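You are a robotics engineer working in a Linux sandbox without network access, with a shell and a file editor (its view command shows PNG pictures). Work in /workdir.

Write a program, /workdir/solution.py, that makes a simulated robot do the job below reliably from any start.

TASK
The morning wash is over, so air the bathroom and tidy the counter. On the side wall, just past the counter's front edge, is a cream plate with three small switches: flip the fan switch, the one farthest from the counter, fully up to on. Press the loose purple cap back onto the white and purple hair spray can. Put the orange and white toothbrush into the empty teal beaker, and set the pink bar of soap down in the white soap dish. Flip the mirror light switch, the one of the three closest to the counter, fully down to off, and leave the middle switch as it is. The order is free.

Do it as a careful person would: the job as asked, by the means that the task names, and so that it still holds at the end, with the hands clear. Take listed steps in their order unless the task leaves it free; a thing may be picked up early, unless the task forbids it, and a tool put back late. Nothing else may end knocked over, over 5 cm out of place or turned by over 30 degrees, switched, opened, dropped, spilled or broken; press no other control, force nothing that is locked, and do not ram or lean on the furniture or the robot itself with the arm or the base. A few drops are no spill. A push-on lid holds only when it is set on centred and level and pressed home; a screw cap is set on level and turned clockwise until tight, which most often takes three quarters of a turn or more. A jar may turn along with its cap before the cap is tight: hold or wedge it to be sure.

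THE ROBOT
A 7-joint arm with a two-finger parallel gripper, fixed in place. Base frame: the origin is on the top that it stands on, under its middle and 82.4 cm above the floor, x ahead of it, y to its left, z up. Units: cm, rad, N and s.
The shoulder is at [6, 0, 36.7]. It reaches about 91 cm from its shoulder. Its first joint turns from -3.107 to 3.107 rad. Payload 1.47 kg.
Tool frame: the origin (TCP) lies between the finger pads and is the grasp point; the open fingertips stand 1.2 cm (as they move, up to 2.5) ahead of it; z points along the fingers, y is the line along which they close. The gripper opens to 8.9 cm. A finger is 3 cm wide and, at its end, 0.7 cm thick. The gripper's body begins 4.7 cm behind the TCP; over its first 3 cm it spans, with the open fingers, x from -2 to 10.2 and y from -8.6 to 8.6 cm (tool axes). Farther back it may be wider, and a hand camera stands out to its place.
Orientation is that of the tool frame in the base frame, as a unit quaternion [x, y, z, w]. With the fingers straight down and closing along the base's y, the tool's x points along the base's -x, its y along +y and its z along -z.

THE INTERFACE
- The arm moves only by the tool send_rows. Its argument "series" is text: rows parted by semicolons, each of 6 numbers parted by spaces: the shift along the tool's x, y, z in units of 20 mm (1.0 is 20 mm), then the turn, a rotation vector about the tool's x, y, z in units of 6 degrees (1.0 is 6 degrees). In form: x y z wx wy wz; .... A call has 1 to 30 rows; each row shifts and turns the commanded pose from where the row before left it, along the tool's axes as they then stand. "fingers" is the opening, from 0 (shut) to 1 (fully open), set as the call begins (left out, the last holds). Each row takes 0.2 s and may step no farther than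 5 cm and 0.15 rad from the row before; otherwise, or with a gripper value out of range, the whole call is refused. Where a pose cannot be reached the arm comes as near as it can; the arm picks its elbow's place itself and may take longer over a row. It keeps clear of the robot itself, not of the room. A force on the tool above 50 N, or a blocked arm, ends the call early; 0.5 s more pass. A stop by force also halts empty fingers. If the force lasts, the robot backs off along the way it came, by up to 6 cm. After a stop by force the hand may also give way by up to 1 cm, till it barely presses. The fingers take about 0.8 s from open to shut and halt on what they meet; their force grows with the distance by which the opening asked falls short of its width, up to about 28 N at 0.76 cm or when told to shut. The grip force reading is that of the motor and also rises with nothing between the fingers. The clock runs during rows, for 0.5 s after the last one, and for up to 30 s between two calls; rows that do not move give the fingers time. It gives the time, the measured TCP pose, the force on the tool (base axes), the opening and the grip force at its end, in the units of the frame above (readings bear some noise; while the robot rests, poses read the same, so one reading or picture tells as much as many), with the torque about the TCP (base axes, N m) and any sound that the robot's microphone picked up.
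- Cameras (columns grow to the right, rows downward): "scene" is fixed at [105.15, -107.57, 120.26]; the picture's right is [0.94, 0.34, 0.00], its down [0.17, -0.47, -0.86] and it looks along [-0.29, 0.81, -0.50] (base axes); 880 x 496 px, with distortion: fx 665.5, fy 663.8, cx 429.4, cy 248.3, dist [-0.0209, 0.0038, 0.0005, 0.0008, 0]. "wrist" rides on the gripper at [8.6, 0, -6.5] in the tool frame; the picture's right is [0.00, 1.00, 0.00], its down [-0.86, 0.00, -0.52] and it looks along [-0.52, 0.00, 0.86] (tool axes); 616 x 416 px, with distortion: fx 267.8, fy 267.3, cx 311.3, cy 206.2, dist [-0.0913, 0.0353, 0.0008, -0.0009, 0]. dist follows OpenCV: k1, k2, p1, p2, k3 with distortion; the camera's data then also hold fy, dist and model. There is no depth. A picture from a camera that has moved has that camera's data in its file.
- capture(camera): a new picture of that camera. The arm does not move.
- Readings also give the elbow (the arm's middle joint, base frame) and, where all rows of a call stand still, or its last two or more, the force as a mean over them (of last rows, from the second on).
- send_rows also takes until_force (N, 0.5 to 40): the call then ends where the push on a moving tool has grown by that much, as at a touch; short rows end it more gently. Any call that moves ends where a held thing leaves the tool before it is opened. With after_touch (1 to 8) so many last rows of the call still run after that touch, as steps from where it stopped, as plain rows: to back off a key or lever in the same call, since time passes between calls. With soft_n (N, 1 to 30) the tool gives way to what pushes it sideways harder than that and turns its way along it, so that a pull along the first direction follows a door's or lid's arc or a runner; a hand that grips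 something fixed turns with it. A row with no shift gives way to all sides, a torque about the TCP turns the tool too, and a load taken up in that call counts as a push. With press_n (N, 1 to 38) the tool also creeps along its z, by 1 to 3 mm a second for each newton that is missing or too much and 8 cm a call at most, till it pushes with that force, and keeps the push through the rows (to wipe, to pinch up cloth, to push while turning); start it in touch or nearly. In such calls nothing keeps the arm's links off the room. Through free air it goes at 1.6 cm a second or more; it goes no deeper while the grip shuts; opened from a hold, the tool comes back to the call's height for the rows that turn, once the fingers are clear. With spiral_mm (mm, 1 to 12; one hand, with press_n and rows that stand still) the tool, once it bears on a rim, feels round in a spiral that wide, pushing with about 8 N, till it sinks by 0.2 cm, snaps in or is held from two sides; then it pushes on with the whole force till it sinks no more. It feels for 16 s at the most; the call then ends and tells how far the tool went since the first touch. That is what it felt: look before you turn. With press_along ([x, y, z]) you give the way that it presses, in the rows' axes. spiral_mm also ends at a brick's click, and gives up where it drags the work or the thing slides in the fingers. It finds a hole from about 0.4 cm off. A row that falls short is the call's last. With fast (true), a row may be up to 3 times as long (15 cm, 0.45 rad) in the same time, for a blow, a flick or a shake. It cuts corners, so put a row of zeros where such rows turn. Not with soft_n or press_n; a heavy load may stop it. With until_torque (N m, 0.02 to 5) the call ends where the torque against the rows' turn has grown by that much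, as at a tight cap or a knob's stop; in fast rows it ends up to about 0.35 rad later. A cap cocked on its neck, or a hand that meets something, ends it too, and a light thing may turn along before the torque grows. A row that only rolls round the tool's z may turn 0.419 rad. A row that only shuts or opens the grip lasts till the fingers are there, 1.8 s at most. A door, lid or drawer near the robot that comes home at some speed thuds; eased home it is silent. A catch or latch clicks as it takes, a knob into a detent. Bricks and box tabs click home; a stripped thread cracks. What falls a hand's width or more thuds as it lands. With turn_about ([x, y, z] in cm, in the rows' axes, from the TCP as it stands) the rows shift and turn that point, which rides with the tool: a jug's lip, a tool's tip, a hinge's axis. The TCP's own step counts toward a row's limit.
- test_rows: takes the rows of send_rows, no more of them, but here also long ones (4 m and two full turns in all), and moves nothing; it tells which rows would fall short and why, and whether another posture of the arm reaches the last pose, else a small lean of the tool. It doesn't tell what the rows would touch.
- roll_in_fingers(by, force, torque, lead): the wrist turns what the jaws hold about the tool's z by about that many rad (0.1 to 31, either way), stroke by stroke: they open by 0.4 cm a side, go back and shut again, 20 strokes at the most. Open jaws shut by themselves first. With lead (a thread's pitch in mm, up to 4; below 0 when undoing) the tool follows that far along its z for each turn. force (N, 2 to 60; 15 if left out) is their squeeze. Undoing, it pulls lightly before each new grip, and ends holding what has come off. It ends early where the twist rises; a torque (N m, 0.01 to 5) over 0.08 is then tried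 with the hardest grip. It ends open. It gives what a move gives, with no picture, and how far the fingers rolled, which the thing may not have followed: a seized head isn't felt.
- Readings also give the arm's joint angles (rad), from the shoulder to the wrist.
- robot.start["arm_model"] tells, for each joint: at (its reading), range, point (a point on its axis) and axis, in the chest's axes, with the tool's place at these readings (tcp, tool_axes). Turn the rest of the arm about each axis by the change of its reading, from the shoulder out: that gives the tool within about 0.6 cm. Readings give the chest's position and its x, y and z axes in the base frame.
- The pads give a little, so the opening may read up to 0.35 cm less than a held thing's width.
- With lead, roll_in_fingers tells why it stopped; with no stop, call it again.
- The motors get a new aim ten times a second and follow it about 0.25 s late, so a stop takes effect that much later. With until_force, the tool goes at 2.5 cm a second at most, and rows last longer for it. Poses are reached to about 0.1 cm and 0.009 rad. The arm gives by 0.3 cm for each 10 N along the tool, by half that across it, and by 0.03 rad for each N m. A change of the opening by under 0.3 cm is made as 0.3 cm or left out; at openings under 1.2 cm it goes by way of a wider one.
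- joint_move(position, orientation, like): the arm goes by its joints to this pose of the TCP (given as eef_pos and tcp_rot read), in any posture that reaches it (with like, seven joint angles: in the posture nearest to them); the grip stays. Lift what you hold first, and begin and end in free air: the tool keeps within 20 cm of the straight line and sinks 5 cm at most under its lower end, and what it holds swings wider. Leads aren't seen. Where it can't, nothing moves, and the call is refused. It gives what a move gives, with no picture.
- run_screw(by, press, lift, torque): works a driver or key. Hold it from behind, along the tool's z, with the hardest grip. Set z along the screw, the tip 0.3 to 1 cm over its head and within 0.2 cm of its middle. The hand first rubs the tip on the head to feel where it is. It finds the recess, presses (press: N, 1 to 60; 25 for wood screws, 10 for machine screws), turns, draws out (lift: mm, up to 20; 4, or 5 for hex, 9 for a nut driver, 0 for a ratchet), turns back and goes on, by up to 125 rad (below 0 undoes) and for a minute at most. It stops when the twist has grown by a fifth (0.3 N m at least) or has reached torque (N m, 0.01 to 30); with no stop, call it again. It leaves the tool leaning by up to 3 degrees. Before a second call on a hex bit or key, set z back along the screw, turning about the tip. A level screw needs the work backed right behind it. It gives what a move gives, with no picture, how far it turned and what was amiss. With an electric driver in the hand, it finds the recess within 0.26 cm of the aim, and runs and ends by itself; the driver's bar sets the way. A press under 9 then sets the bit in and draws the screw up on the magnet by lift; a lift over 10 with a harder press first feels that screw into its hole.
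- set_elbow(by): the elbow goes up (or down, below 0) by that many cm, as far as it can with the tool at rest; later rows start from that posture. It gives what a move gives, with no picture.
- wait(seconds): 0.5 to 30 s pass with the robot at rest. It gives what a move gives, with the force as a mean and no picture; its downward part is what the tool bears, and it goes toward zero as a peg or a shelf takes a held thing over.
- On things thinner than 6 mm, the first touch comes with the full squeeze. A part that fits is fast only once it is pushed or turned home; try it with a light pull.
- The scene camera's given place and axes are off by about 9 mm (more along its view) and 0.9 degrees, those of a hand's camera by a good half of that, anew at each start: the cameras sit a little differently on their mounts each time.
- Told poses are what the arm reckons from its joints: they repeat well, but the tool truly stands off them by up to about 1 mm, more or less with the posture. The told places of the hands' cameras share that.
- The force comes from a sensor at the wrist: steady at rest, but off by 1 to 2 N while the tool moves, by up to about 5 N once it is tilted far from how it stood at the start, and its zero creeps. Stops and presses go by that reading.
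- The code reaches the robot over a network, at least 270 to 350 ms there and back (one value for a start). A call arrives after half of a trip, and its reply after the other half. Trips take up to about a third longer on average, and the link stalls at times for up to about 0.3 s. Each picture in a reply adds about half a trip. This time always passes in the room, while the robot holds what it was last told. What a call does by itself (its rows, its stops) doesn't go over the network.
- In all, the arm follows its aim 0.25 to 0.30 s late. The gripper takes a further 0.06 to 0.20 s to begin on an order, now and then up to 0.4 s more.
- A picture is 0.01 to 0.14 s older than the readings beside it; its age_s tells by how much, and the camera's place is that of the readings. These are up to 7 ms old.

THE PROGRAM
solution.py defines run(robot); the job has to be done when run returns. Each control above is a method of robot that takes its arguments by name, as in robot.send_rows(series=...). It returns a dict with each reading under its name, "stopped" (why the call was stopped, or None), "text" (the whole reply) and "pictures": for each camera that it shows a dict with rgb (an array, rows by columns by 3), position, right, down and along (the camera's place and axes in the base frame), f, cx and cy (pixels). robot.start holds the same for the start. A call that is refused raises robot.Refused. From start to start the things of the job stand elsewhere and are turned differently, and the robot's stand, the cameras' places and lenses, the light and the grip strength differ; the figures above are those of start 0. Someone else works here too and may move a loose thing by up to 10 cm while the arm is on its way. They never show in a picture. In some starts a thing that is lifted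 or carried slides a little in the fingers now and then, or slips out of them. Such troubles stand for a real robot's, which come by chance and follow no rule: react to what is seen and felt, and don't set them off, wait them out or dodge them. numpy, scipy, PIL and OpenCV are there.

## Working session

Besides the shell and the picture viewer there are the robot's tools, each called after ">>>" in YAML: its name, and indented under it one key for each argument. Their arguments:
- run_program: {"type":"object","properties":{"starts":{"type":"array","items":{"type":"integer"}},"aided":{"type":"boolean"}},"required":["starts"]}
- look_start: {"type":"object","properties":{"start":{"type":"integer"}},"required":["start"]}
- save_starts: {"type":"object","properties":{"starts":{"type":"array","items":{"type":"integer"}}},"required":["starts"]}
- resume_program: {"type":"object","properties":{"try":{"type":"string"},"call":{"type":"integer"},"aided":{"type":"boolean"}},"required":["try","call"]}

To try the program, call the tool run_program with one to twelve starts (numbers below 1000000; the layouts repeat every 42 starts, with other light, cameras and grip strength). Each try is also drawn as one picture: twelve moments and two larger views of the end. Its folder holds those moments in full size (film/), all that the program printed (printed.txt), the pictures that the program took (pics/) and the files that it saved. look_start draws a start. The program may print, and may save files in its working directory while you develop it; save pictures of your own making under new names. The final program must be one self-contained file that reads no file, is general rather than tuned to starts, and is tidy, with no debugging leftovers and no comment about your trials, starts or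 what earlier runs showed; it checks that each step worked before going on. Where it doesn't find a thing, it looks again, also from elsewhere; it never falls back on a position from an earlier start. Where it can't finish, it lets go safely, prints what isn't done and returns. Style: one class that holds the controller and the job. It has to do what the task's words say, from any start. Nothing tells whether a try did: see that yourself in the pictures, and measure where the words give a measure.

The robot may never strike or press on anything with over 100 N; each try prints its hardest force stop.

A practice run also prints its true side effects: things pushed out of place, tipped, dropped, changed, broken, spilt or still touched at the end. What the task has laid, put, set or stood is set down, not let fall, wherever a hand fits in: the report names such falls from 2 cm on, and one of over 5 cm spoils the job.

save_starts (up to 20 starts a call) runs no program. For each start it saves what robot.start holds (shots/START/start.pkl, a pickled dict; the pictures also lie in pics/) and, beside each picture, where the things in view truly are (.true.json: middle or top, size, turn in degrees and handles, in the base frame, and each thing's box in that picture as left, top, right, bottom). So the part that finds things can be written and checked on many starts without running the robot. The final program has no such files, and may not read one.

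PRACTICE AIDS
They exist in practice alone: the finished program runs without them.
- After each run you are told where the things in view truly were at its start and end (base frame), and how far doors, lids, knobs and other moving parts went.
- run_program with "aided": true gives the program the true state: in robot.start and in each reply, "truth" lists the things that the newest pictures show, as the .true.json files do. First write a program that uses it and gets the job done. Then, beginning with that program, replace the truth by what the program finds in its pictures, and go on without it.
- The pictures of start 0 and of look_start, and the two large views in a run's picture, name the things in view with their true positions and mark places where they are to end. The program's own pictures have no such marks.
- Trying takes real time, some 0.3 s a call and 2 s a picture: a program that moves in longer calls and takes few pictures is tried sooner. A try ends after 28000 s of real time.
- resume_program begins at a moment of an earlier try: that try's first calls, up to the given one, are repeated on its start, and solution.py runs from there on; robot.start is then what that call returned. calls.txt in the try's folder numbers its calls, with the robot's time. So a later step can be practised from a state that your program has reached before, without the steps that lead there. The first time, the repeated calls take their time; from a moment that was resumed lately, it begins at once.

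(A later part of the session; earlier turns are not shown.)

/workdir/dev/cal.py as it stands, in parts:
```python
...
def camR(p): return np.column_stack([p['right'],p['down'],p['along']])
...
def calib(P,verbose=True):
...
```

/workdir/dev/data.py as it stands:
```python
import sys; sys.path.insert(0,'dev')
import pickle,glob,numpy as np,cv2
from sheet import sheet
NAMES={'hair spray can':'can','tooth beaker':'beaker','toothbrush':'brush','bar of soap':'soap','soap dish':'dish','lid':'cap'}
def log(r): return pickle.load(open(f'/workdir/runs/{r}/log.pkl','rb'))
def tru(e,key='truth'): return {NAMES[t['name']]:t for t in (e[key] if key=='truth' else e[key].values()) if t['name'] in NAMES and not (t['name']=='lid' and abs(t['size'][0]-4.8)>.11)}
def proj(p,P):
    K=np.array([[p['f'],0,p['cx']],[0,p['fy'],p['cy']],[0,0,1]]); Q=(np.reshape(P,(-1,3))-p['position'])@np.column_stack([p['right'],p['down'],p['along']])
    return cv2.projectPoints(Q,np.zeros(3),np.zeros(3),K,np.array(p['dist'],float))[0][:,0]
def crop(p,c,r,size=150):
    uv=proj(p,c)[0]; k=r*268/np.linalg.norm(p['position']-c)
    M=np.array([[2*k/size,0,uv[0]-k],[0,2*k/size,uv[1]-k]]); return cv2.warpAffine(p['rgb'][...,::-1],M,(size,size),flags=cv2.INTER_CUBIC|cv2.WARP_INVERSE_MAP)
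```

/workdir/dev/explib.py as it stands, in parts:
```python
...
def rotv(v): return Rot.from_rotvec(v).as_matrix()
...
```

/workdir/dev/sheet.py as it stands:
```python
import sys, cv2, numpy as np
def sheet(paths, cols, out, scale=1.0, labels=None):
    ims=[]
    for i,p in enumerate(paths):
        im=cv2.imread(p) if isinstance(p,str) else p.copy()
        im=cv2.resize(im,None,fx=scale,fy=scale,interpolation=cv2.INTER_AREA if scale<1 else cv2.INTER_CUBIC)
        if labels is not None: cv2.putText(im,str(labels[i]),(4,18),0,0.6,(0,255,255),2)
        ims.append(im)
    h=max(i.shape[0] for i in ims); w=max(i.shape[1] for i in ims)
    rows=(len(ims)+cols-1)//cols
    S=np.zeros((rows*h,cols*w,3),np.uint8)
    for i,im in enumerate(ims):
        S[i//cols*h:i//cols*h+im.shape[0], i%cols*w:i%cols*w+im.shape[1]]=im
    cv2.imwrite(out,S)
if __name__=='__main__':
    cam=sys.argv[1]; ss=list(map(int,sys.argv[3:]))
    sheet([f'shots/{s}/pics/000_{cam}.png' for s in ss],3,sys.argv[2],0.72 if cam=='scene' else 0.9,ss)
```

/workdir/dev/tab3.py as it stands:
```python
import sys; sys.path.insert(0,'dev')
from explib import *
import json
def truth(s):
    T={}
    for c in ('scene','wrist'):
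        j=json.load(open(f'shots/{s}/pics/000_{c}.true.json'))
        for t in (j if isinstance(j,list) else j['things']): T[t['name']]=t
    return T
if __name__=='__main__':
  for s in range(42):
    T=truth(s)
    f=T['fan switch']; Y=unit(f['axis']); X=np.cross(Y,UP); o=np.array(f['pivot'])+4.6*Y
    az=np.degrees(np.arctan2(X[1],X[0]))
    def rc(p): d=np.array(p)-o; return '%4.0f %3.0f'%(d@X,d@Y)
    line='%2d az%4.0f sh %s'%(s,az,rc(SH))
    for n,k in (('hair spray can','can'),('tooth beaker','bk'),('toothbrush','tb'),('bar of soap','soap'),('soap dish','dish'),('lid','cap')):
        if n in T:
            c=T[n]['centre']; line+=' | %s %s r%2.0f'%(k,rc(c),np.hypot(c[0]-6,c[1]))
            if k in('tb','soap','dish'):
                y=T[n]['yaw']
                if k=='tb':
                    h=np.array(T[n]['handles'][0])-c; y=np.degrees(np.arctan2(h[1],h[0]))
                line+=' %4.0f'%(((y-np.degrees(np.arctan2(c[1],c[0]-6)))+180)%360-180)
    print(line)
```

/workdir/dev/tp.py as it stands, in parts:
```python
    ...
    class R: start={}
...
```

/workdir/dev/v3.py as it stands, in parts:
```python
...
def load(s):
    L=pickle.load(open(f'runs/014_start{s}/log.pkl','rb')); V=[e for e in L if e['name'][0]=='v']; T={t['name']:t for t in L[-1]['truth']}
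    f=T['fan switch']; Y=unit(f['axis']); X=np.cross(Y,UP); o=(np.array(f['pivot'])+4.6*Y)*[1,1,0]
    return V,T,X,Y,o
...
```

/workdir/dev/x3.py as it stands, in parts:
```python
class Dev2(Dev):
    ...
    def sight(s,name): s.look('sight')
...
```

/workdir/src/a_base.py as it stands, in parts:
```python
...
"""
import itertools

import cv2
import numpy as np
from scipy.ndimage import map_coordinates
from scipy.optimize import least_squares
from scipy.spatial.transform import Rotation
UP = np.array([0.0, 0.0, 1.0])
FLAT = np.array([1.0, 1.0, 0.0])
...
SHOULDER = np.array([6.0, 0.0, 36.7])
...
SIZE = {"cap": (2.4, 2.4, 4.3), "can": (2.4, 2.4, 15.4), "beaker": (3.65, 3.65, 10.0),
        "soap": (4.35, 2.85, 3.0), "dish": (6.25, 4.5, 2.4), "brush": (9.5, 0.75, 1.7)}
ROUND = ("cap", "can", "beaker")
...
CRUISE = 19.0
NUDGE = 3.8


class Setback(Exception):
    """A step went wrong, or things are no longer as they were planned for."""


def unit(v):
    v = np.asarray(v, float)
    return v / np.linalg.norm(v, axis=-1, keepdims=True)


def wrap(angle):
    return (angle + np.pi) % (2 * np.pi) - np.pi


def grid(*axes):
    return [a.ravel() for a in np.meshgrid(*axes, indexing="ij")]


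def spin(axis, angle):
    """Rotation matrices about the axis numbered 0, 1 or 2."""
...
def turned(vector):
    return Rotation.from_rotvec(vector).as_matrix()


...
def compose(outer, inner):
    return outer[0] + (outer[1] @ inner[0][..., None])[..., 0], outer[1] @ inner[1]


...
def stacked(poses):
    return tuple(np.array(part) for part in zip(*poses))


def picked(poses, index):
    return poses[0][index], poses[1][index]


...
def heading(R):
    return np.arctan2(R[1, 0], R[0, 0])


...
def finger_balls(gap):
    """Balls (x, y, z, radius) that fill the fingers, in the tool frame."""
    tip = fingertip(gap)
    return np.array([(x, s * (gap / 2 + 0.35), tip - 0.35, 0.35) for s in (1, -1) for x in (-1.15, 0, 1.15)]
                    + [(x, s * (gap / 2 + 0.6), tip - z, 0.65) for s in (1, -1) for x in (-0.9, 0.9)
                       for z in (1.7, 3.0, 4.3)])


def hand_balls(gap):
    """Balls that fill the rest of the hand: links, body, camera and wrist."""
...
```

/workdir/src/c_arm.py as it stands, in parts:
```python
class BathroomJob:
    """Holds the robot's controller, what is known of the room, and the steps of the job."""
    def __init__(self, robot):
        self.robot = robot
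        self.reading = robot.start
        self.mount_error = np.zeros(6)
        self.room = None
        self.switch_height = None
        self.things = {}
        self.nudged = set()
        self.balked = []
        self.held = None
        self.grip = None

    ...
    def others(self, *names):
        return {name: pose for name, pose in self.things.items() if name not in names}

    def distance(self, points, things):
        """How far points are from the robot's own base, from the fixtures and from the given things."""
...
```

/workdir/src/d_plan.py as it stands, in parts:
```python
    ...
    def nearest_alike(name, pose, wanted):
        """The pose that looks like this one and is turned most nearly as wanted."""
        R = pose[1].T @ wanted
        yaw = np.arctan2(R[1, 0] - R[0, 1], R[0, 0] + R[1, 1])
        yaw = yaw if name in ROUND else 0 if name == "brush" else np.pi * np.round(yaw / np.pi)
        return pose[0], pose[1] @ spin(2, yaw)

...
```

```bash
cd /workdir
cat > dev/c1.py <<'E'
from data import *
from cal import calib,camR,rotv
import matplotlib; 
E
python3 -c "import matplotlib" ; cat > dev/c1.py <<'E'
import sys; sys.path.insert(0,'dev')
from data import *
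from cal import calib,camR,rotv
RUNS=[f'023_start{s}' for s in (0,22)]+[f'024_start{s}' for s in (10,11,14,17,22,26,32,40,36,6,21,12)]+[f'014_start{s}' for s in (2,9,15,19,29)]
cal={}; S={}
for r in RUNS:
    L=log(r); V=[e for e in L if e['name'][0]=='v' or e['name']=='survey']
    x=calib([e['pic'] for e in V],False); cal[r]=x
    for e in L:
        p=dict(e['pic']); R=camR(p); p['position']=p['position']+R@x[:3]; R=R@rotv(x[3:]); p['right'],p['down'],p['along']=R.T
        if e.get('held'): continue
        T=tru(e); T.update({t['name']:t for t in e['truth'] if t['name'] in('hair dryer','hairbrush')})
        for k,t in T.items():
            c=np.array(t['centre']); a=np.radians(t['yaw']); u=np.array([np.cos(a),np.sin(a),0]); v=np.array([-u[1],u[0],0]); g=np.random.uniform(-1,1,(25,3))
            if k=='brush':
                if c[2]>2: continue
                P=c+np.outer(-3.5+2.5*g[:,0],u)+np.outer(.3*g[:,1],v)
            else: h={'soap':(3,2,.5),'dish':(4,3,.3),'cap':(1.3,1.3,1.3),'beaker':(2,2,4),'can':(1.3,1.3,3),'hair dryer':(1.5,1.5,1),'hairbrush':(9,1,.5)}[k]; P=c+np.outer(g[:,0]*h[0],u)+np.outer(g[:,1]*h[1],v)+np.outer(g[:,2]*h[2],[0,0,1])
            if ((P-p['position'])@p['along']).min()<3: continue
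            uv=proj(p,P).round().astype(int); ok=(uv[:,0]>=0)&(uv[:,0]<616)&(uv[:,1]>=0)&(uv[:,1]<240)
            S.setdefault(k,[]).extend(p['rgb'][uv[ok,1],uv[ok,0]])
        S.setdefault('all',[]).extend(p['rgb'][np.random.randint(0,240,60),np.random.randint(0,616,60)])
pickle.dump(cal,open('dev/cal3.pkl','wb'))
ims=[];names=[]
for k,v in S.items():
    v=np.array(v); l=np.log(v+12.); a=l[:,0]-l[:,1]; b=l[:,2]-l[:,1]; im=np.full((400,400,3),128,np.uint8)
    for t in np.arange(-1.5,1.6,.5): cv2.line(im,(int(200+t*133),0),(int(200+t*133),399),(100,100,100) if t else (0,0,0)); cv2.line(im,(0,int(200+t*133)),(399,int(200+t*133)),(100,100,100) if t else (0,0,0))
    for x,y,c in zip(a,b,v): cv2.circle(im,(int(200+x*133),int(200-y*133)),1,[int(i) for i in c[::-1]],-1)
    ims.append(im); names.append(k)
sheet(ims,5,'view/a.png',.9,names)
for r,x in cal.items(): print(r,x[:3].round(2),np.degrees(x[3:]).round(2))
E
python3 dev/c1.py
```

```text
Traceback (most recent call last):
  File "<string>", line 1, in <module>
    import matplotlib
ModuleNotFoundError: No module named 'matplotlib'
Traceback (most recent call last):
  File "/workdir/dev/c1.py", line 10, in <module>
    p=dict(e['pic']); R=camR(p); p['position']=p['position']+R@x[:3]; R=R@rotv(x[3:]); p['right'],p['down'],p['along']=R.T
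           ~^^^^^^^
KeyError: 'pic'
```

View /workdir/view/a.png

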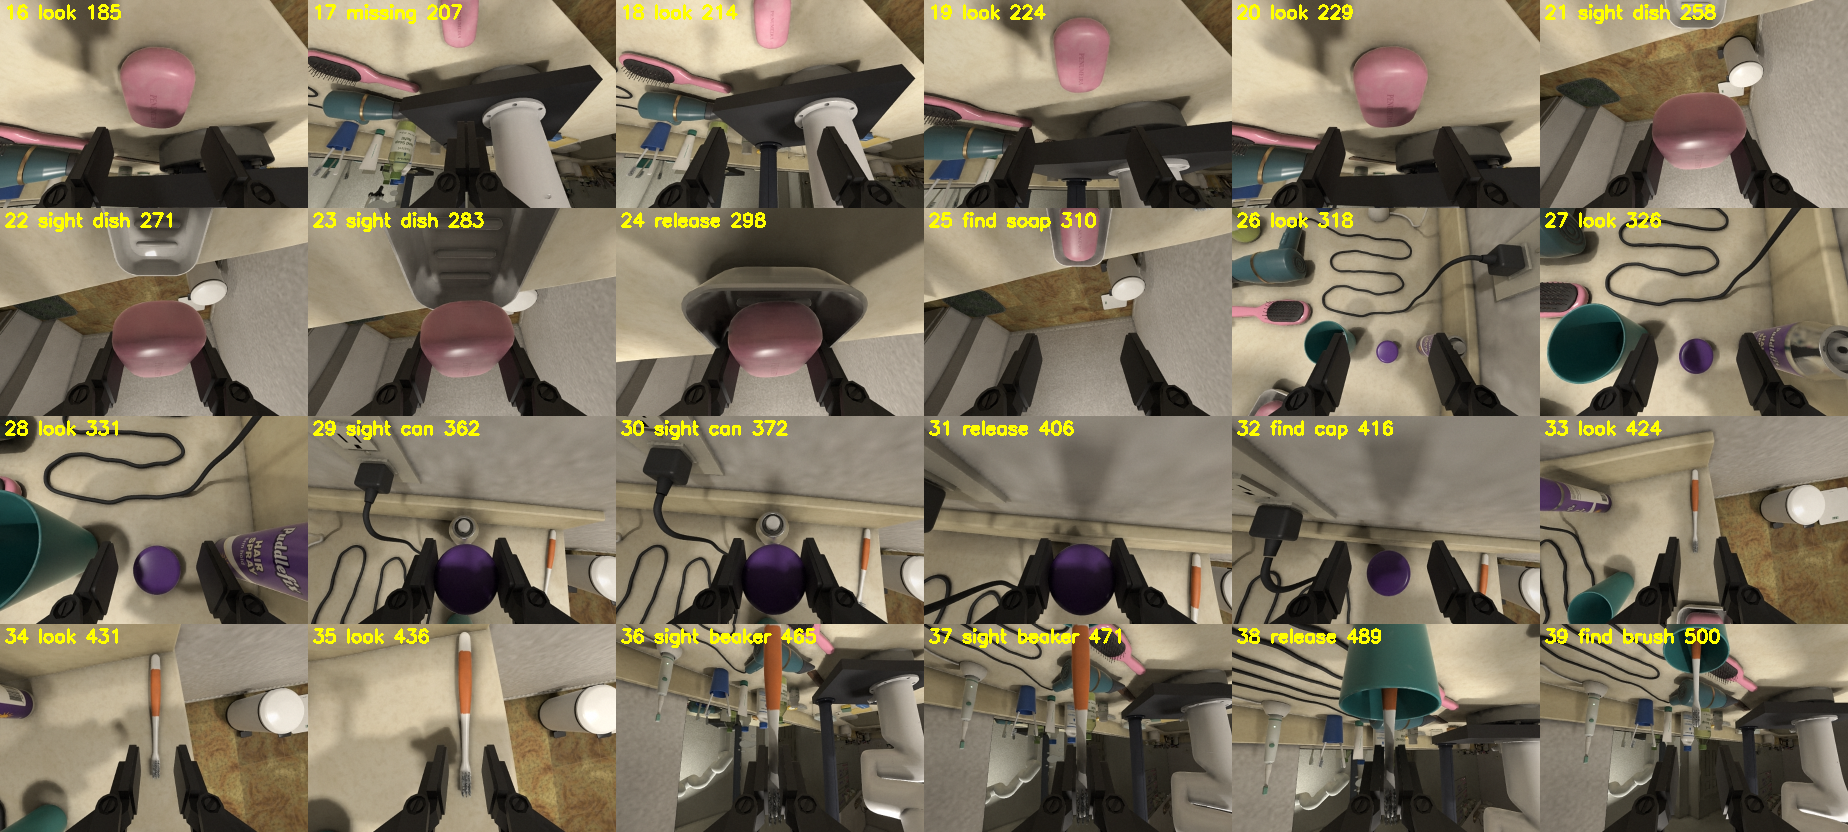

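```bash
cd /workdir && sed -i "s/        p=dict(e\['pic'\])/        if 'pic' not in e: continue\n        p=dict(e['pic'])/" dev/c1.py && python3 dev/c1.py
```

```text
023_start0 [0.37 0.05 0.42] [ 0.14  0.18 -0.63]
023_start22 [ 0.47 -0.48  0.5 ] [ 0.44  0.34 -0.16]
024_start10 [-0.18  0.29  1.2 ] [-0.17  0.77  0.09]
024_start11 [-0.41  0.19 -0.29] [ 0.04  0.61 -0.51]
024_start14 [ 0.3   0.65 -0.31] [ 0.28 -0.34  0.3 ]
024_start17 [ 0.21 -0.33  1.62] [-0.16  0.11 -0.34]
024_start22 [ 0.43 -0.39  0.63] [ 0.46  0.36 -0.17]
024_start26 [0.35 0.6  0.59] [-0.42 -0.57 -0.06]
024_start32 [-0.32  0.16  0.65] [-0.07 -0.32 -0.93]
024_start40 [ 0.51 -0.09  0.18] [-0.07  0.09  0.09]
024_start36 [-0.3  -0.12 -1.44] [-0.39 -0.35 -0.49]
024_start6 [-0.01 -0.03  0.92] [-0.38 -0.06 -0.14]
024_start21 [0.16 0.27 0.45] [-0.29 -0.09 -0.02]
024_start12 [-0.08  0.32  0.48] [-0.2  -0.06 -0.29]
014_start2 [ 0.42 -0.    0.25] [ 0.76 -0.19 -0.06]
014_start9 [ 0.1  -0.33  0.02] [ 0.42 -0.26 -0.02]
014_start15 [ 0.08 -0.17  0.93] [-0.05 -0.1  -0.06]
014_start19 [ 0.3   0.42 -0.26] [ 0.23  0.41 -0.04]
014_start29 [ 0.18  0.62 -0.26] [-0.63  0.17  0.28]
```

View /workdir/view/a.png

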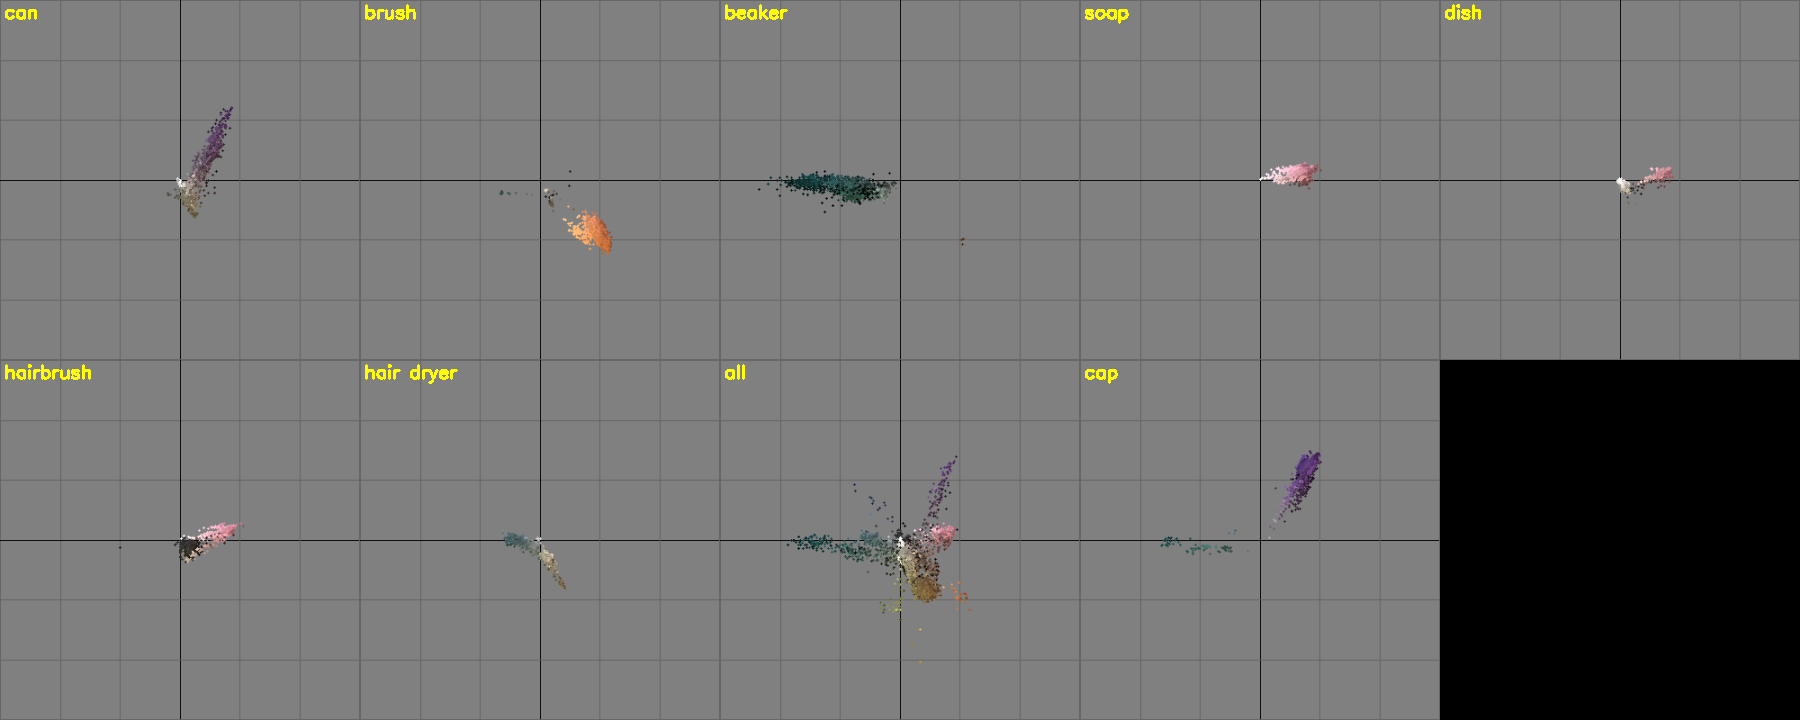

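```bash
cd /workdir && cat > src/b_see.py <<'E'


def new_view(picture):
    """A picture of the hand's camera, freed of distortion, with the camera's pose."""
    height, width = picture["rgb"].shape[:2]
    lens = np.array([[picture["f"], 0, picture["cx"]], [0, picture["fy"], picture["cy"]], [0, 0, 1]])
    wide = lens + [[0, 0, 36], [0, 0, 24], [0, 0, 0]]
    u, v = cv2.initUndistortRectifyMap(lens, np.array(picture["dist"], float), None, wide, (width + 72, height + 48),
                                       cv2.CV_32FC1)
    rgb = cv2.remap(picture["rgb"], u, v, cv2.INTER_CUBIC, borderMode=cv2.BORDER_REPLICATE)
    axes = np.column_stack([picture["right"], picture["down"], picture["along"]])
    return SimpleNamespace(rgb=rgb, lens=wide, pose=(np.array(picture["position"], float), axes), fields={},
                           clear=np.uint8((u > 2) & (u < width - 3) & (v > 2) & (v < height - 3)))


def project(view, points):
    """The pixels of points, and their depths."""
    seen = (points - view.pose[0]) @ (view.lens @ view.pose[1].T).T
    return seen[..., :2] / np.maximum(seen[..., 2:], 0.01), seen[..., 2]


def sample(image, pixels):
    flat = np.float32(pixels).reshape(-1, pixels.shape[-2], 2).clip(-9, 9999)
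    return cv2.remap(image, flat, None, cv2.INTER_LINEAR).reshape(pixels.shape[:-1] + image.shape[2:])


def log_colours(view):
    """Brightness, and red and blue against green, all on a log scale, so that light and shade matter little."""
    red, green, blue = np.log(cv2.GaussianBlur(np.float32(view.rgb), (0, 0), 0.7) + 12).transpose(2, 0, 1)
    return (red + green + blue) / 3, red - green, blue - green


def tint(view, colour):
    """For each pixel, from 0 to 1, how surely it has this colour."""
    if colour not in view.fields:
        _, red, blue = log_colours(view)
        sides = [0.5 + (a * red + b * blue - least) / ramp for a, b, least, ramp in TINTS[colour]]
        view.fields[colour] = np.min(sides, 0).clip(0, 1)
    return view.fields[colour]


def edge_field(view, colour, blur):
    """A vector for each pixel that is of unit length on an edge and fades within blur pixels of it.

    With a colour it points out of the patches of that colour; without, it has twice the angle of any edge's normal.
    """
    if (colour, blur) not in view.fields:
        if blur:
            field = cv2.GaussianBlur(edge_field(view, colour, 0), (0, 0), blur) * np.float32(2.5 * blur + 0.5)
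        elif colour:
            field = -np.dstack(np.gradient(tint(view, colour))[::-1])
        else:
            dy, dx = np.gradient(np.array(log_colours(view)), axis=(1, 2))
            strongest = (dx ** 2 + dy ** 2).argmax(0)[None]
            dx, dy = (np.take_along_axis(d, strongest, 0)[0] for d in (dx, dy))
            crest = cv2.Canny(np.int16(8000 * dx), np.int16(8000 * dy), 40, 64, L2gradient=True) > 0
            field = np.dstack([dx ** 2 - dy ** 2, 2 * dx * dy]) * (crest / (dx ** 2 + dy ** 2 + 0.012 ** 2))[..., None]
        view.fields[colour, blur] = np.float32(field)
    return view.fields[colour, blur]


def mount_error(views):
    """How the camera truly sits on the hand, as a pose in its told frame: so that rays to matched features meet."""
    sift, found = cv2.SIFT_create(contrastThreshold=0.012, enable_precise_upscale=True), []
    for view in views:
        spots, looks = sift.detectAndCompute(cv2.cvtColor(view.rgb, cv2.COLOR_RGB2GRAY), view.clear)
        found.append((unit(np.array([(*spot.pt, 1) for spot in spots]) @ np.linalg.inv(view.lens).T), looks))
    matches = [(i, j, found[i][0][best.queryIdx], found[j][0][best.trainIdx])
               for i, j in itertools.combinations(range(len(views)), 2)
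               for best, second in cv2.BFMatcher().knnMatch(found[i][1], found[j][1], k=2)
               if best.distance < 0.8 * second.distance]
    i, j, first, second = stacked(matches)
    told = stacked([view.pose for view in views])

    def misses(error):
        p, R = compose(told, (error[:3], turned(error[3:])))
        a, b, baseline = (R[i] @ first[..., None])[..., 0], (R[j] @ second[..., None])[..., 0], p[j] - p[i]
        spread = np.sqrt((np.cross(a, baseline) ** 2 + np.cross(b, baseline) ** 2).sum(1))
        return views[0].lens[0, 0] * (np.cross(a, b) * baseline).sum(1) / spread

    error, usual = np.zeros(6), np.repeat([1.5, 0.03], 3)
    for limit, scale in ((14, 2), (3, 0.7), (1.5, 0.3)):
        good = abs(misses(error)) < limit
        error = least_squares(lambda e: np.r_[misses(e)[good], e / usual], error, loss="cauchy", f_scale=scale,
                              x_scale=usual).x
    return error[:3], turned(error[3:])


def counter_edge(views):
    """The counter's front edge against the floor: its heading with the counter on the left, how far left of the
    shoulder it runs, and what length of it is seen."""
    x, y = grid(np.arange(-30, 90, 0.5), np.arange(-80, 80, 0.5))
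    points = (SHOULDER * FLAT + np.c_[x, y, 0 * x]).reshape(240, -1, 3)
    floor, count = np.zeros(len(x)), np.zeros(len(x))
    for view in views:
        pixels = project(view, points)[0]
        seen = sample(view.clear, pixels).ravel()
        floor, count = floor + seen * (sample(tint(view, "floor"), pixels).ravel() - 0.5), count + seen
    x, y, floor = x[count > 0], y[count > 0], floor[count > 0] / count[count > 0]

    def best_line(angle):
        left = y * np.cos(angle) - x * np.sin(angle)
        strips = np.bincount(np.int32(4 * left + 600.5), floor, 1200)
        lengths = np.convolve(strips, np.linspace(-1, 1, 25) ** -1.0 * 0 + np.r_[np.linspace(0, -1, 12), 0, np.linspace(1, 0, 12)], "same") / 6
        return lengths[400:600].max(), angle, (lengths[400:600].argmax() - 200) / 4

    angle = max(map(best_line, np.radians(np.arange(-100, 101, 2))))[1]
    length, angle, left = max(map(best_line, angle + np.radians(np.arange(-2, 2, 0.1))))
    return angle, left, length


def ring(length, width, corner, z, x=0.0):
    """Points round a level rectangle with rounded corners, given by its half sides."""
    angle = (np.arange(32) + 0.5) * np.pi / 16
    c, s = np.cos(angle), np.sin(angle)
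    return np.c_[x + np.sign(c) * (length - corner) + corner * c, np.sign(s) * (width - corner) + corner * s, z + 0 * c]


def lathe(*profile):
    return np.vstack([ring(r, r, r, z) for r, z in profile])


def rod(z, *profile):
    """Points round a rod that lies along x, from its half width and half height at places along it."""
    return np.vstack([ring(1, 1, 1, 0)[::2, [2, 0, 1]] * [0, width, height] + [x, 0, z] for x, width, height in profile])


def outline(points, pixels, count):
    """Evenly spread marks on the outline of a convex part: points of the part, and the outward normals in the picture."""
    corners = cv2.convexHull(np.float32(pixels), returnPoints=False)[:, 0]
    corners = np.r_[corners, corners[0]]
    sides = np.diff(pixels[corners], axis=0)
    lengths = np.linalg.norm(sides, axis=1) + 1e-6
    ends = np.cumsum(lengths)
    along = (np.arange(count) + 0.5) * ends[-1] / count
    i = np.searchsorted(ends, along)
    share = ((ends[i] - along) / lengths[i])[:, None]
    return share * points[corners[i]] + (1 - share) * points[corners[i + 1]], sides[i, ::-1] * [1, -1] / lengths[i, None]


# What is seen of each thing: convex parts, each with its points, its colour (None: any edge) and its number of marks.
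PARTS = {
    "cap": [(lathe((2.4, 0), (2.4, 3.9), (2.0, 4.3)), "purple", 48)],
    "can": [(lathe((2.4, 0), (2.4, 12.3), (1.5, 14.0)), None, 60), (lathe((1.5, 14.0)), None, 14),
            (lathe((0.85, 14.2), (0.85, 15.4)), None, 14)],
    "beaker": [(lathe((2.9, 0), (3.65, 10)), "teal", 56), (lathe((3.65, 10)), None, 24)],
    "soap": [(np.vstack([ring(4.35 - a, 2.85 - a, 2.0 - a, z) for a, z in ((0.9, 0), (0.25, 0.5), (0, 1.5), (0.25, 2.5), (0.9, 3))]),
              "pink", 56)],
    "dish": [(ring(6.25, 4.5, 2.3, 2.4), None, 60)] + [(ring(0.2, 2.6, 0.2, 0.8, x), None, 8) for x in (-3, -1, 1, 3)],
    "brush": [(rod(0.55, (-7, 0.6, 0.5), (-4, 0.75, 0.55), (0, 0.55, 0.45)), "orange", 36),
              (rod(0.5, (0, 0.5, 0.4), (6.4, 0.3, 0.25)), None, 14), (rod(0.9, (6.5, 0.5, 0.7), (9.4, 0.5, 0.7)), None, 12)],
    "plate": [(ring(8.0, 5.75, 0.1, -0.15)[:, [2, 0, 1]], None, 80)],
}
E
python3 - <<'E'
s=open('/workdir/src/a_base.py').read()
s=s.replace("import itertools\n","import itertools\nfrom types import SimpleNamespace\n").replace("from scipy.ndimage import map_coordinates\n","")
s=s.replace('''NUDGE = 3.8
''','''NUDGE = 3.8

# Colours, each bounded by lines a * red + b * blue > least over the log ratios to green: (a, b, least, ramp).
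TINTS = {"purple": ((0, 1, 0.25, 0.4), (1, -0.1, -0.03, 0.1)),
         "teal": ((-1, 0, 0.13, 0.24), (-0.2, 1, -0.2, 0.1), (0, -1, -0.25, 0.1)),
         "pink": ((1, 0.8, 0.13, 0.24), (0, 1, -0.17, 0.1), (0.7, -1, -0.03, 0.1)),
         "orange": ((1, 0.15, 0.17, 0.26), (-0.2, -1, 0.05, 0.1)),
         "floor": ((1, -0.5, 0.27, 0.2),)}
''')
open('/workdir/src/a_base.py','w').write(s)
s=open('/workdir/src/b_see.py').read()
s=s.replace("np.linspace(-1, 1, 25) ** -1.0 * 0 + ","")
open('/workdir/src/b_see.py','w').write(s)
E
cat > dev/lib.py <<'E'
import sys,time,pickle,glob; sys.path.insert(0,'dev')
import os
for _f in ('a_base','b_see'): exec(open(f'/workdir/src/{_f}.py').read())
if os.path.exists('/workdir/src/c2_look.py'): exec(''.join(open(f'/workdir/src/{f}.py').read() for f in ('c_arm','c2_look','d_plan','e_job')))
from sheet import sheet
from data import log,tru,NAMES
np.set_printoptions(precision=2,suppress=True,linewidth=170)
def true_room(T):
    f=[t for t in T if t['name']=='fan switch'][0]; Y=unit(f['axis']); X=np.cross(Y,UP); return (np.array(f['pivot'])+4.6*Y)*FLAT,np.column_stack([X,Y,UP])
E
cat > dev/p1.py <<'E'
from lib import *
from tab3 import truth
E=[]
for s in range(60):
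    st=pickle.load(open(f'shots/{s}/start.pkl','rb')); v=new_view(st['pictures']['wrist']); v.clear[265:]=0
    o,A=true_room(truth(s).values()); t=time.time(); a,l,n=counter_edge([v])
    E.append((np.degrees(wrap(a-heading(A))),l-(16.2-(SHOULDER-o)@A[:,1]),n,time.time()-t))
E=np.array(E); print(E[:,0]); print(E[:,1]); print(E[:,2]); print(E[:,3].mean())
E
python3 dev/p1.py
```

```text
[  -0.2    0.8    0.1   -0.2    0.1   -0.2 -135.  -135.    -0.5    0.1    0.  -135.    -0.1    0.3    0.3  135.     0.1   -0.2    0.1   -0.1 -135.     0.1   -0.2   -0.1
   -0.1    0.1    0.     0.1 -134.9    0.1    0.1    0.1   -0.1    0.1 -135.    -0.1    0.1   -0.2   -0.4  135.7 -134.9 -135.  -135.    -0.3    0.1    0.     0.1    0.
   -0.1   -0.4    0.1    0.1   -0.1    0.1    0.4 -134.9   -0.6   11.1    0.1    0.1]
[ -2.91  -0.7   -0.45  -0.24 -11.45  -0.46  -5.66   5.34  -0.7    0.05   0.04   5.34   0.05  -0.74  -0.41 -19.75  -1.21  -4.95  -0.95  -0.95   1.34 -11.45  -1.16  -3.41
  -1.66  -6.95   0.06  -6.95  15.29  -0.45  -0.45  -4.95   0.84  -5.41   5.84  -0.21  -4.45  -0.41  -0.7  -24.98  -2.66  10.26   6.84  -0.2   -0.45  -0.74  -6.95  -0.96
   0.09  -0.16  -0.95   0.55  -0.96  -0.16  -0.2   -4.24   0.59 -26.25  -0.71  -5.95]
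[39.79 33.32 37.53 37.18 34.77 55.85 52.86 44.55 25.81 30.97 36.24 49.81 27.78 45.5  41.98 79.99 38.4  36.27 37.41 34.72 49.21 36.87 48.96 38.12 37.17 37.28 30.17 30.32
 50.91 26.52 31.96 32.26 36.81 38.5  52.24 39.89 40.58 35.45 31.15 45.47 49.81 53.   53.78 12.53 36.49 38.27 37.56 54.47 43.06 49.19 28.4  25.55 35.95 30.14 31.64 53.2
 46.21 13.77 40.52 36.49]
0.036366478602091475
```

```bash
cd /workdir && cat > dev/p2.py <<'E'
from lib import *
ims=[];nm=[]
for s in (6,11,15,28,39,57,4,41,0):
    st=pickle.load(open(f'shots/{s}/start.pkl','rb')); v=new_view(st['pictures']['wrist'])
    ims+=[v.rgb[...,::-1],cv2.cvtColor(np.uint8(tint(v,'floor')*255),cv2.COLOR_GRAY2BGR)]; nm+=[str(s)]*2
sheet(ims,6,'view/a.png',.42,nm)
E
python3 dev/p2.py
```

```text
(no output)
```

View /workdir/view/a.png

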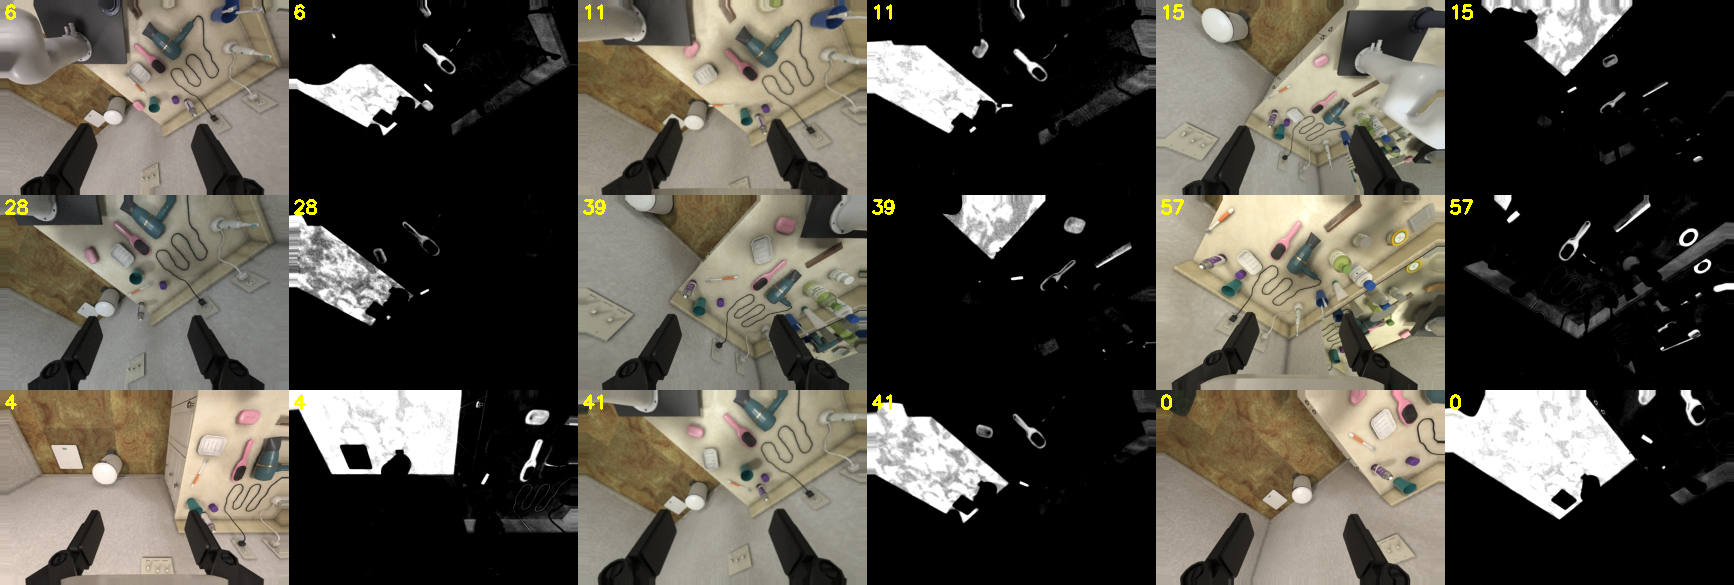

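```bash
cd /workdir && python3 - <<'E'
s=open('src/b_see.py').read()
a=s.index("def counter_edge"); b=s.index("def ring(")
s=s[:a]+'''def counter_edge(views):
    """The line on the counter's level beyond which the floor shows: its heading with the counter on the left, how
    far to the left of the shoulder it runs, and what length of it is seen."""
    x, y = np.meshgrid(np.arange(-30, 90, 0.5), np.arange(-80, 80, 0.5), indexing="ij")
    pixels = [project(view, SHOULDER * FLAT + np.dstack([x, y, 0 * x]))[0] for view in views]
    floor = np.fmax.reduce([np.where(sample(view.clear, at), sample(tint(view, "floor"), at), np.nan)
                            for view, at in zip(views, pixels)])
    dx, dy = np.nan_to_num(np.gradient(floor))

    def best_line(angle):
        c, s = np.cos(angle), np.sin(angle)
        strips = np.bincount(np.int32(4 * (y * c - x * s) + 600.5).ravel(), (dx * s - dy * c).ravel() / 2, 1200)
        lengths = np.convolve(strips, np.hanning(11), "same")[440:580]
        return lengths.max(), angle, lengths.argmax() / 4 - 40

    angle = max(map(best_line, np.radians(np.arange(-100, 101, 1.5))))[1]
    length, angle, left = max(map(best_line, angle + np.radians(np.arange(-2, 2, 0.1))))
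    return angle, left, length


'''+s[b:]
s=s.replace("        view.fields[colour, blur] = np.float32(field)","        view.fields[colour, blur] = np.float32(field if blur else field * view.clear[..., None])")
s=s.replace('''# What is seen of''','''def support(view, marks, poses, slack):
    """For each pose, how many of the marks lie on fitting edges of the picture, give or take slack cm."""
    total = np.zeros(len(poses[0]))
    for points, normals, colour in marks:
        pixels, depth = project(view, poses[0][:, None] + points @ poses[1].transpose(0, 2, 1))
        blur = 2 ** int(np.clip(np.log2(slack * view.lens[0, 0] / max(depth.mean(), 1)) + 0.5, 0, 4))
        u, v = normals.T
        wanted = normals if colour else np.c_[u * u - v * v, 2 * u * v]
        total += (sample(edge_field(view, colour, blur), pixels) * wanted).sum(-1).clip(-0.3, 1).sum(1)
    return total


# What is seen of''')
open('src/b_see.py','w').write(s)
E
cat > src/c2_look.py <<'E'

    # ---- Seeing ----

    def view_of(self, picture):
        """The view in a picture just taken, with what the hand and its load hide struck out."""
        view = new_view(picture)
        view.pose = compose(view.pose, self.mount_error)
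        (p, R), balls = self.tool, np.vstack([finger_balls(self.gap), hand_balls(self.gap)])
        for pixel, depth, radius in zip(*project(view, p + balls[:, :3] @ R.T), balls[:, 3]):
            if depth > 3:
                cv2.circle(view.clear, np.int32(pixel).tolist(), int((radius + 0.45) * view.lens[0, 0] / depth), 0, -1)
        for points, _, _ in PARTS[self.held] if self.held else ():
            p, R = compose(self.tool, self.grip)
            hull = cv2.convexHull(np.int32(project(view, p + points @ R.T)[0].clip(-3000, 3000)))
            cv2.polylines(cv2.fillConvexPoly(view.clear, hull, 0), [hull], True, 0, 24)
        return view

    def capture(self):
        return self.view_of(self.robot.capture(camera="wrist")["pictures"]["wrist"])

    def marks(self, name, pose, view, things=None):
        """The marks on a thing's outlines, part by part; if things are given, only those that are in plain sight."""
        (p, R), found = pose, []
        for points, colour, count in PARTS[name]:
            pixels, depth = project(view, p + points @ R.T)
            if depth.min() < 2:
                continue
            points, normals = outline(points, pixels, count)
            placed = p + points @ R.T
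            shown = sample(view.clear, project(view, placed)[0]) > 0
            if things is not None and shown.any():
                rays = placed + np.linspace(0.02, 0.75, 32)[:, None, None] * (view.pose[0] - placed)
                shown &= self.distance(rays, things).min(0) > 0.15
            if shown.any():
                found.append((points[shown], normals[shown], colour))
        return found

    def fit(self, name, pose, views, things, steps=(0.4, 0.15, 0.05)):
        """Fit a thing to the views from a pose nearby.

        Gives the pose, the share of the visible marks that bear it out, and how many whole outlines are visible.
        """
        for step in steps:
            span = np.arange(-2, 3) * step
            x, y, w = grid(span, span, (0.0,) if name in ROUND else span)
            z, yaw = (w, 0 * w) if name == "plate" else (0 * w, w / SIZE[name][0])
            poses = pose[0] + np.c_[x, y, z], spin(2, yaw) @ pose[1]
            marks = [self.marks(name, pose, view, things) for view in views]
            score = sum(support(view, seen, poses, 0.6 * step) for view, seen in zip(views, marks))
            pose = picked(poses, (score - 0.01 * (x ** 2 + y ** 2 + w ** 2)).argmax())
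        count = sum(len(part[0]) for seen in marks for part in seen)
        score = sum(support(view, seen, stacked([pose]), 0.1)[0] for view, seen in zip(views, marks))
        return pose, score / max(count, 1), count / sum(part[2] for part in PARTS[name])

    def search(self, name, views):
        """Look for a thing all over the counter. Gives what fit gives, for the pose that the views bear out best."""
        (origin, axes), things, colour = self.room, self.others(name), COLOUR[name]
        turn = 0.1 if name in ROUND else 2 * np.pi if name == "brush" else np.pi
        x, y = grid(np.arange(-6, 6.1), np.arange(-6, 6.1))
        rough = []
        for cell in zip(*grid(np.arange(-81, 0, 12), np.arange(21, 64, 12), [0])):
            middle = origin + axes @ cell
            spots = middle + np.c_[x, y, 0 * x] @ axes.T
            free = self.distance(spots + UP, things) > min(SIZE[name][1], 2) - 1.5
            inside = spots + np.multiply.outer([0.3, 0.7], SIZE[name][2] * UP)[:, None]
            useful = [view for view in views if not colour or sample(tint(view, colour), project(view, inside)[0]).max() > 0.5]
            for R in spin(2, np.arange(0, turn, np.pi / 12)) if useful and free.any() else ():
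                poses = spots[free], np.tile(R, (free.sum(), 1, 1))
                score = sum(support(view, self.marks(name, (middle, R), view), poses, 0.5) for view in useful)
                rough.append((score.max(), picked(poses, score.argmax())))
        starts = [pose for _, pose in sorted(rough, key=lambda found: -found[0])[:10]]
        fits = [self.fit(name, pose, views, things, (0.5, 0.4, 0.15, 0.05)) for pose in starts]
        return max(fits, key=lambda found: found[1] * found[2] / (found[2] + 0.5), default=(None, 0, 0))
E
python3 - <<'E'
s=open('/workdir/src/a_base.py').read()
s=s.replace('''TINTS = {''','''COLOUR = {"cap": "purple", "can": "purple", "beaker": "teal", "soap": "pink", "dish": None, "brush": "orange"}
TINTS = {''')
open('/workdir/src/a_base.py','w').write(s)
s=open('/workdir/src/c_arm.py').read()
s=s.replace("self.mount_error = np.zeros(6)","self.mount_error = np.zeros(3), np.eye(3)")
open('/workdir/src/c_arm.py','w').write(s)
E
cat >> dev/lib.py <<'E'
RUNS=[f'023_start{s}' for s in (0,)]+[f'024_start{s}' for s in (10,11,14,17,22,32,40,36,6,21,12)]
def job_at(j,e):
    j.reading={'eef_pos':e['tool'][0],'tcp_rot':Rotation.from_matrix(e['tool'][1]).as_quat(),'opening':e['gap'],'joint angles':e['q'],'clock':e['t']}; j.held=e['held']; j.grip=e['grip']
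    return j.view_of(e['pic'])
def tpose(k,t):
    return np.array(t['centre'])*FLAT+t['foot_top_z'][0]*UP*(t['foot_top_z'][0]>.5),spin(2,0 if k in ROUND else np.radians(t['yaw']))
def load(r,cache={}):
    class R: start={}
    j=BathroomJob(R); j.note=lambda *a:a[-1]; L=log(r); fn=f'runs/{r}/cal.pkl'
    if os.path.exists(fn): j.mount_error=pickle.load(open(fn,'rb'))
    else: j.mount_error=mount_error([job_at(j,e) for e in L if e['name']=='survey']); pickle.dump(j.mount_error,open(fn,'wb'))
    j.room=true_room(L[0]['all'].values()); j.switch_height=32.6
    return j,L
def err(k,p,t):
    q=BathroomJob.nearest_alike(k,p,t[1]); return np.r_[(q[0]-t[0])[:2],np.degrees(wrap(heading(q[1])-heading(t[1])))]
def overlay(j,v,k,pose,size=300,things=None,r=None,edges=False):
    c=pose[0]+pose[1][:,2]*(SIZE[k][2]/2 if k in SIZE else 0); uv,d=project(v,c); h=(r or max(SIZE.get(k,(9,))[0]*1.3,SIZE.get(k,(0,0,0))[2]*.7))*268/max(d,5); z=size/2/h
    rgb=v.rgb[...,::-1].copy(); rgb[v.clear==0]//=2
    if edges: rgb[np.linalg.norm(edge_field(v,None,0),axis=-1)>.3]=(255,128,0)
    im=cv2.warpAffine(rgb,np.array([[z,0,size/2-z*uv[0]],[0,z,size/2-z*uv[1]]]),(size,size),flags=cv2.INTER_CUBIC)
    for P,n,col in j.marks(k,pose,v,things):
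        for p in (project(v,pose[0]+P@pose[1].T)[0]-uv)*z+size/2: cv2.circle(im,np.int32(p*16).tolist(),16,(0,255,0) if col else (0,0,255),-1,cv2.LINE_AA,4)
    return im
E
python3 dev/p1.py
cat > dev/p3.py <<'E'
from lib import *
O={}
for r in RUNS:
    j,L=load(r); print(r,j.mount_error[0],np.degrees(Rotation.from_matrix(j.mount_error[1]).as_rotvec()))
    for i,e in enumerate(L):
        T=tru(e)
        if not T: continue
        v=job_at(j,e); A={k:tpose(k,t) for k,t in tru(e,'all').items() if k!=e['held']}
        for k,t in T.items():
            if k==e['held'] or t['foot_top_z'][0]>.3 or t['tilt']>5 or (k=='dish' and A.get('soap',[UP*0])[0][2]>.3) or (k=='can' and A.get('cap',[UP*0])[0][2]>.3): continue
            th={n:p for n,p in A.items() if n!=k and not(n=='brush' and tru(e,'all')[n]['tilt']>20)}
            p,q,sh=j.fit(k,A[k],[v],th)
            O.setdefault(k,[]).append((r,i,*err(k,p,A[k]),q,sh,np.linalg.norm(v.pose[0]-A[k][0])))
pickle.dump(O,open('dev/p3.pkl','wb'))
for k,o in O.items():
    a=np.array([x[2:] for x in o]); d=np.hypot(a[:,0],a[:,1])
    for lo,hi in ((.2,.5),(.5,.8),(.8,1.1)):
        m=(a[:,4]>lo)&(a[:,4]<=hi)
        if m.any(): print('%-7s share %.1f n=%3d err'%(k,lo,m.sum()),np.percentile(d[m],[50,90,100]),'yaw',np.percentile(abs(a[m,2]),[50,100]),'q',np.percentile(a[m,3],[0,5,50,100]))
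E
time python3 dev/p3.py
```

```text
[  0.    0.3  -0.5   0.   -0.2  -0.7  -0.3   0.   -0.4  -0.5  -1.   -1.1   0.3   0.    0.   -0.3   0.1  -0.3  -0.1  -0.7  -0.5  -0.1  -0.1  -0.6  -0.7  -0.4   0.1   0.3
   0.6  -0.1  -0.1  -0.2  -1.2   0.1  -0.2  -0.5  -0.4  -0.6  -0.4  -0.2   0.1   0.   -0.2  -0.8  -0.2   0.   -0.2   0.2  -0.3   0.   -0.1  -0.4  -0.3   0.1  -0.4   0.
  -0.5 130.6  -0.1  -0.2]
[ -2.91  -0.45  -0.2   -0.24 -11.45  -0.21   0.34  -0.66  -0.95   0.3    0.29   0.34  -0.2   -0.49  -0.41  -5.25  -1.21  -4.95  -0.95  -0.45   0.59 -11.45  -1.41  -3.16
  -1.41  -6.7    0.06  -6.95  -0.96  -0.7   -0.2   -4.95   1.34  -5.41  -1.41  -0.21  -4.2   -0.16  -0.7   -0.73  -0.91  -0.49   0.09   0.3   -0.45  -0.49  -6.95  -0.96
   0.09  -0.41  -0.95   0.55  -0.71  -0.16   0.3   -0.49   0.59  -2.75  -0.71  -5.95]
[34.88 28.78 32.1  32.18 28.89 49.65 31.88 37.42 22.26 26.32 30.27 38.59 23.77 42.52 38.98 39.53 35.92 30.44 31.4  29.   28.77 30.67 44.24 30.1  31.09 31.13 26.34 25.76
 34.69 22.66 26.8  27.23 31.85 33.46 47.63 35.85 33.45 33.66 27.25 25.73 40.74 43.05 41.96 11.14 30.32 35.15 31.33 47.48 37.25 44.3  22.61 22.61 30.25 26.51 26.27 38.36
 41.97  6.96 36.4  29.71]
0.08163806200027465
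023_start0 [ 0.35 -0.06  0.46] [ 0.1   0.19 -0.61]
024_start10 [-0.17  0.25  1.21] [-0.18  0.77  0.1 ]
024_start11 [-0.35  0.05 -0.48] [ 0.01  0.59 -0.48]
024_start14 [ 0.29  0.7  -0.34] [ 0.3  -0.34  0.3 ]
024_start17 [ 0.19 -0.32  1.62] [-0.15  0.11 -0.33]
024_start22 [0.48 0.06 0.38] [ 0.61  0.31 -0.21]
024_start32 [-0.32  0.12  0.63] [-0.08 -0.32 -0.92]
024_start40 [ 0.55 -0.06  0.22] [-0.05  0.07  0.08]
024_start36 [-0.19 -0.16 -1.45] [-0.4  -0.4  -0.49]
024_start6 [ 0.09 -0.06  0.89] [-0.39 -0.1  -0.14]
024_start21 [0.25 0.42 0.46] [-0.24 -0.12 -0.05]
024_start12 [ 0.2  -0.11  0.32] [-0.32 -0.16 -0.21]
can     share 0.2 n= 26 err [0.41 0.91 1.28] yaw [0. 0.] q [0.24 0.42 0.81 0.98]
can     share 0.5 n=  8 err [0.36 0.82 1.17] yaw [0. 0.] q [0.41 0.45 0.72 0.84]
can     share 0.8 n= 55 err [0.25 0.6  1.28] yaw [0. 0.] q [0.41 0.51 0.64 0.8 ]
brush   share 0.2 n= 34 err [0.34 0.76 1.05] yaw [1.51 7.24] q [0.4  0.44 0.56 0.78]
brush   share 0.5 n= 21 err [0.25 0.6  0.97] yaw [0.9  6.33] q [0.41 0.44 0.57 0.66]
brush   share 0.8 n= 86 err [0.18 0.44 1.14] yaw [0.6  2.11] q [0.47 0.51 0.6  0.73]
beaker  share 0.2 n= 49 err [0.25 0.68 1.16] yaw [0. 0.] q [0.46 0.48 0.67 0.89]
beaker  share 0.5 n= 34 err [0.25 0.84 1.15] yaw [0. 0.] q [0.53 0.56 0.66 0.86]
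beaker  share 0.8 n= 51 err [0.2  0.49 0.95] yaw [0. 0.] q [0.54 0.55 0.7  0.91]
soap    share 0.2 n= 15 err [0.14 0.43 0.51] yaw [0.66 5.27] q [0.61 0.65 0.8  0.84]
soap    share 0.5 n= 30 err [0.22 0.43 0.54] yaw [0.66 3.29] q [0.59 0.66 0.78 0.84]
soap    share 0.8 n= 55 err [0.21 0.51 0.61] yaw [0.66 3.29] q [0.58 0.62 0.79 0.88]
dish    share 0.2 n= 31 err [0.36 0.68 1.26] yaw [1.38 6.88] q [0.47 0.6  0.76 1.  ]
dish    share 0.5 n= 19 err [0.29 0.61 0.96] yaw [0.46 4.13] q [0.6  0.68 0.79 0.87]
dish    share 0.8 n= 58 err [0.2  0.41 0.67] yaw [0.46 3.67] q [0.62 0.67 0.8  0.88]
cap     share 0.2 n=  4 err [0.47 0.65 0.72] yaw [0. 0.] q [0.29 0.29 0.32 0.76]
cap     share 0.5 n=  3 err [0.49 0.71 0.76] yaw [0. 0.] q [0.44 0.46 0.55 0.57]
cap     share 0.8 n= 60 err [0.25 0.47 1.08] yaw [0. 0.] q [0.28 0.31 0.39 0.54]
real	0m46.941s
user	0m50.605s
sys	0m2.576s
```

```bash
cd /workdir && cat > dev/p4.py <<'E'
from lib import *
O=pickle.load(open('dev/p3.pkl','rb')); ims=[];nm=[]; J={}
for k in sys.argv[1:]:
    o=sorted([x for x in O[k] if x[6]>.7],key=lambda x:x[7]); 
    for x in [o[int(f*len(o))] for f in (0,.06,.13,.2,.45,.8)]:
        j,L=J[x[0]]=J.get(x[0]) or load(x[0]); e=L[x[1]]; v=job_at(j,e); t=tpose(k,tru(e)[k]); p=j.fit(k,t,[v],{})[0]
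        ims.append(overlay(j,v,k,p,310)); nm.append('%s %d q%.2f'%(x[0][-2:],x[1],x[5]))
sheet(ims,6,'view/a.png',1,nm)
E
python3 dev/p4.py cap can brush
```

```text
(no output)
```

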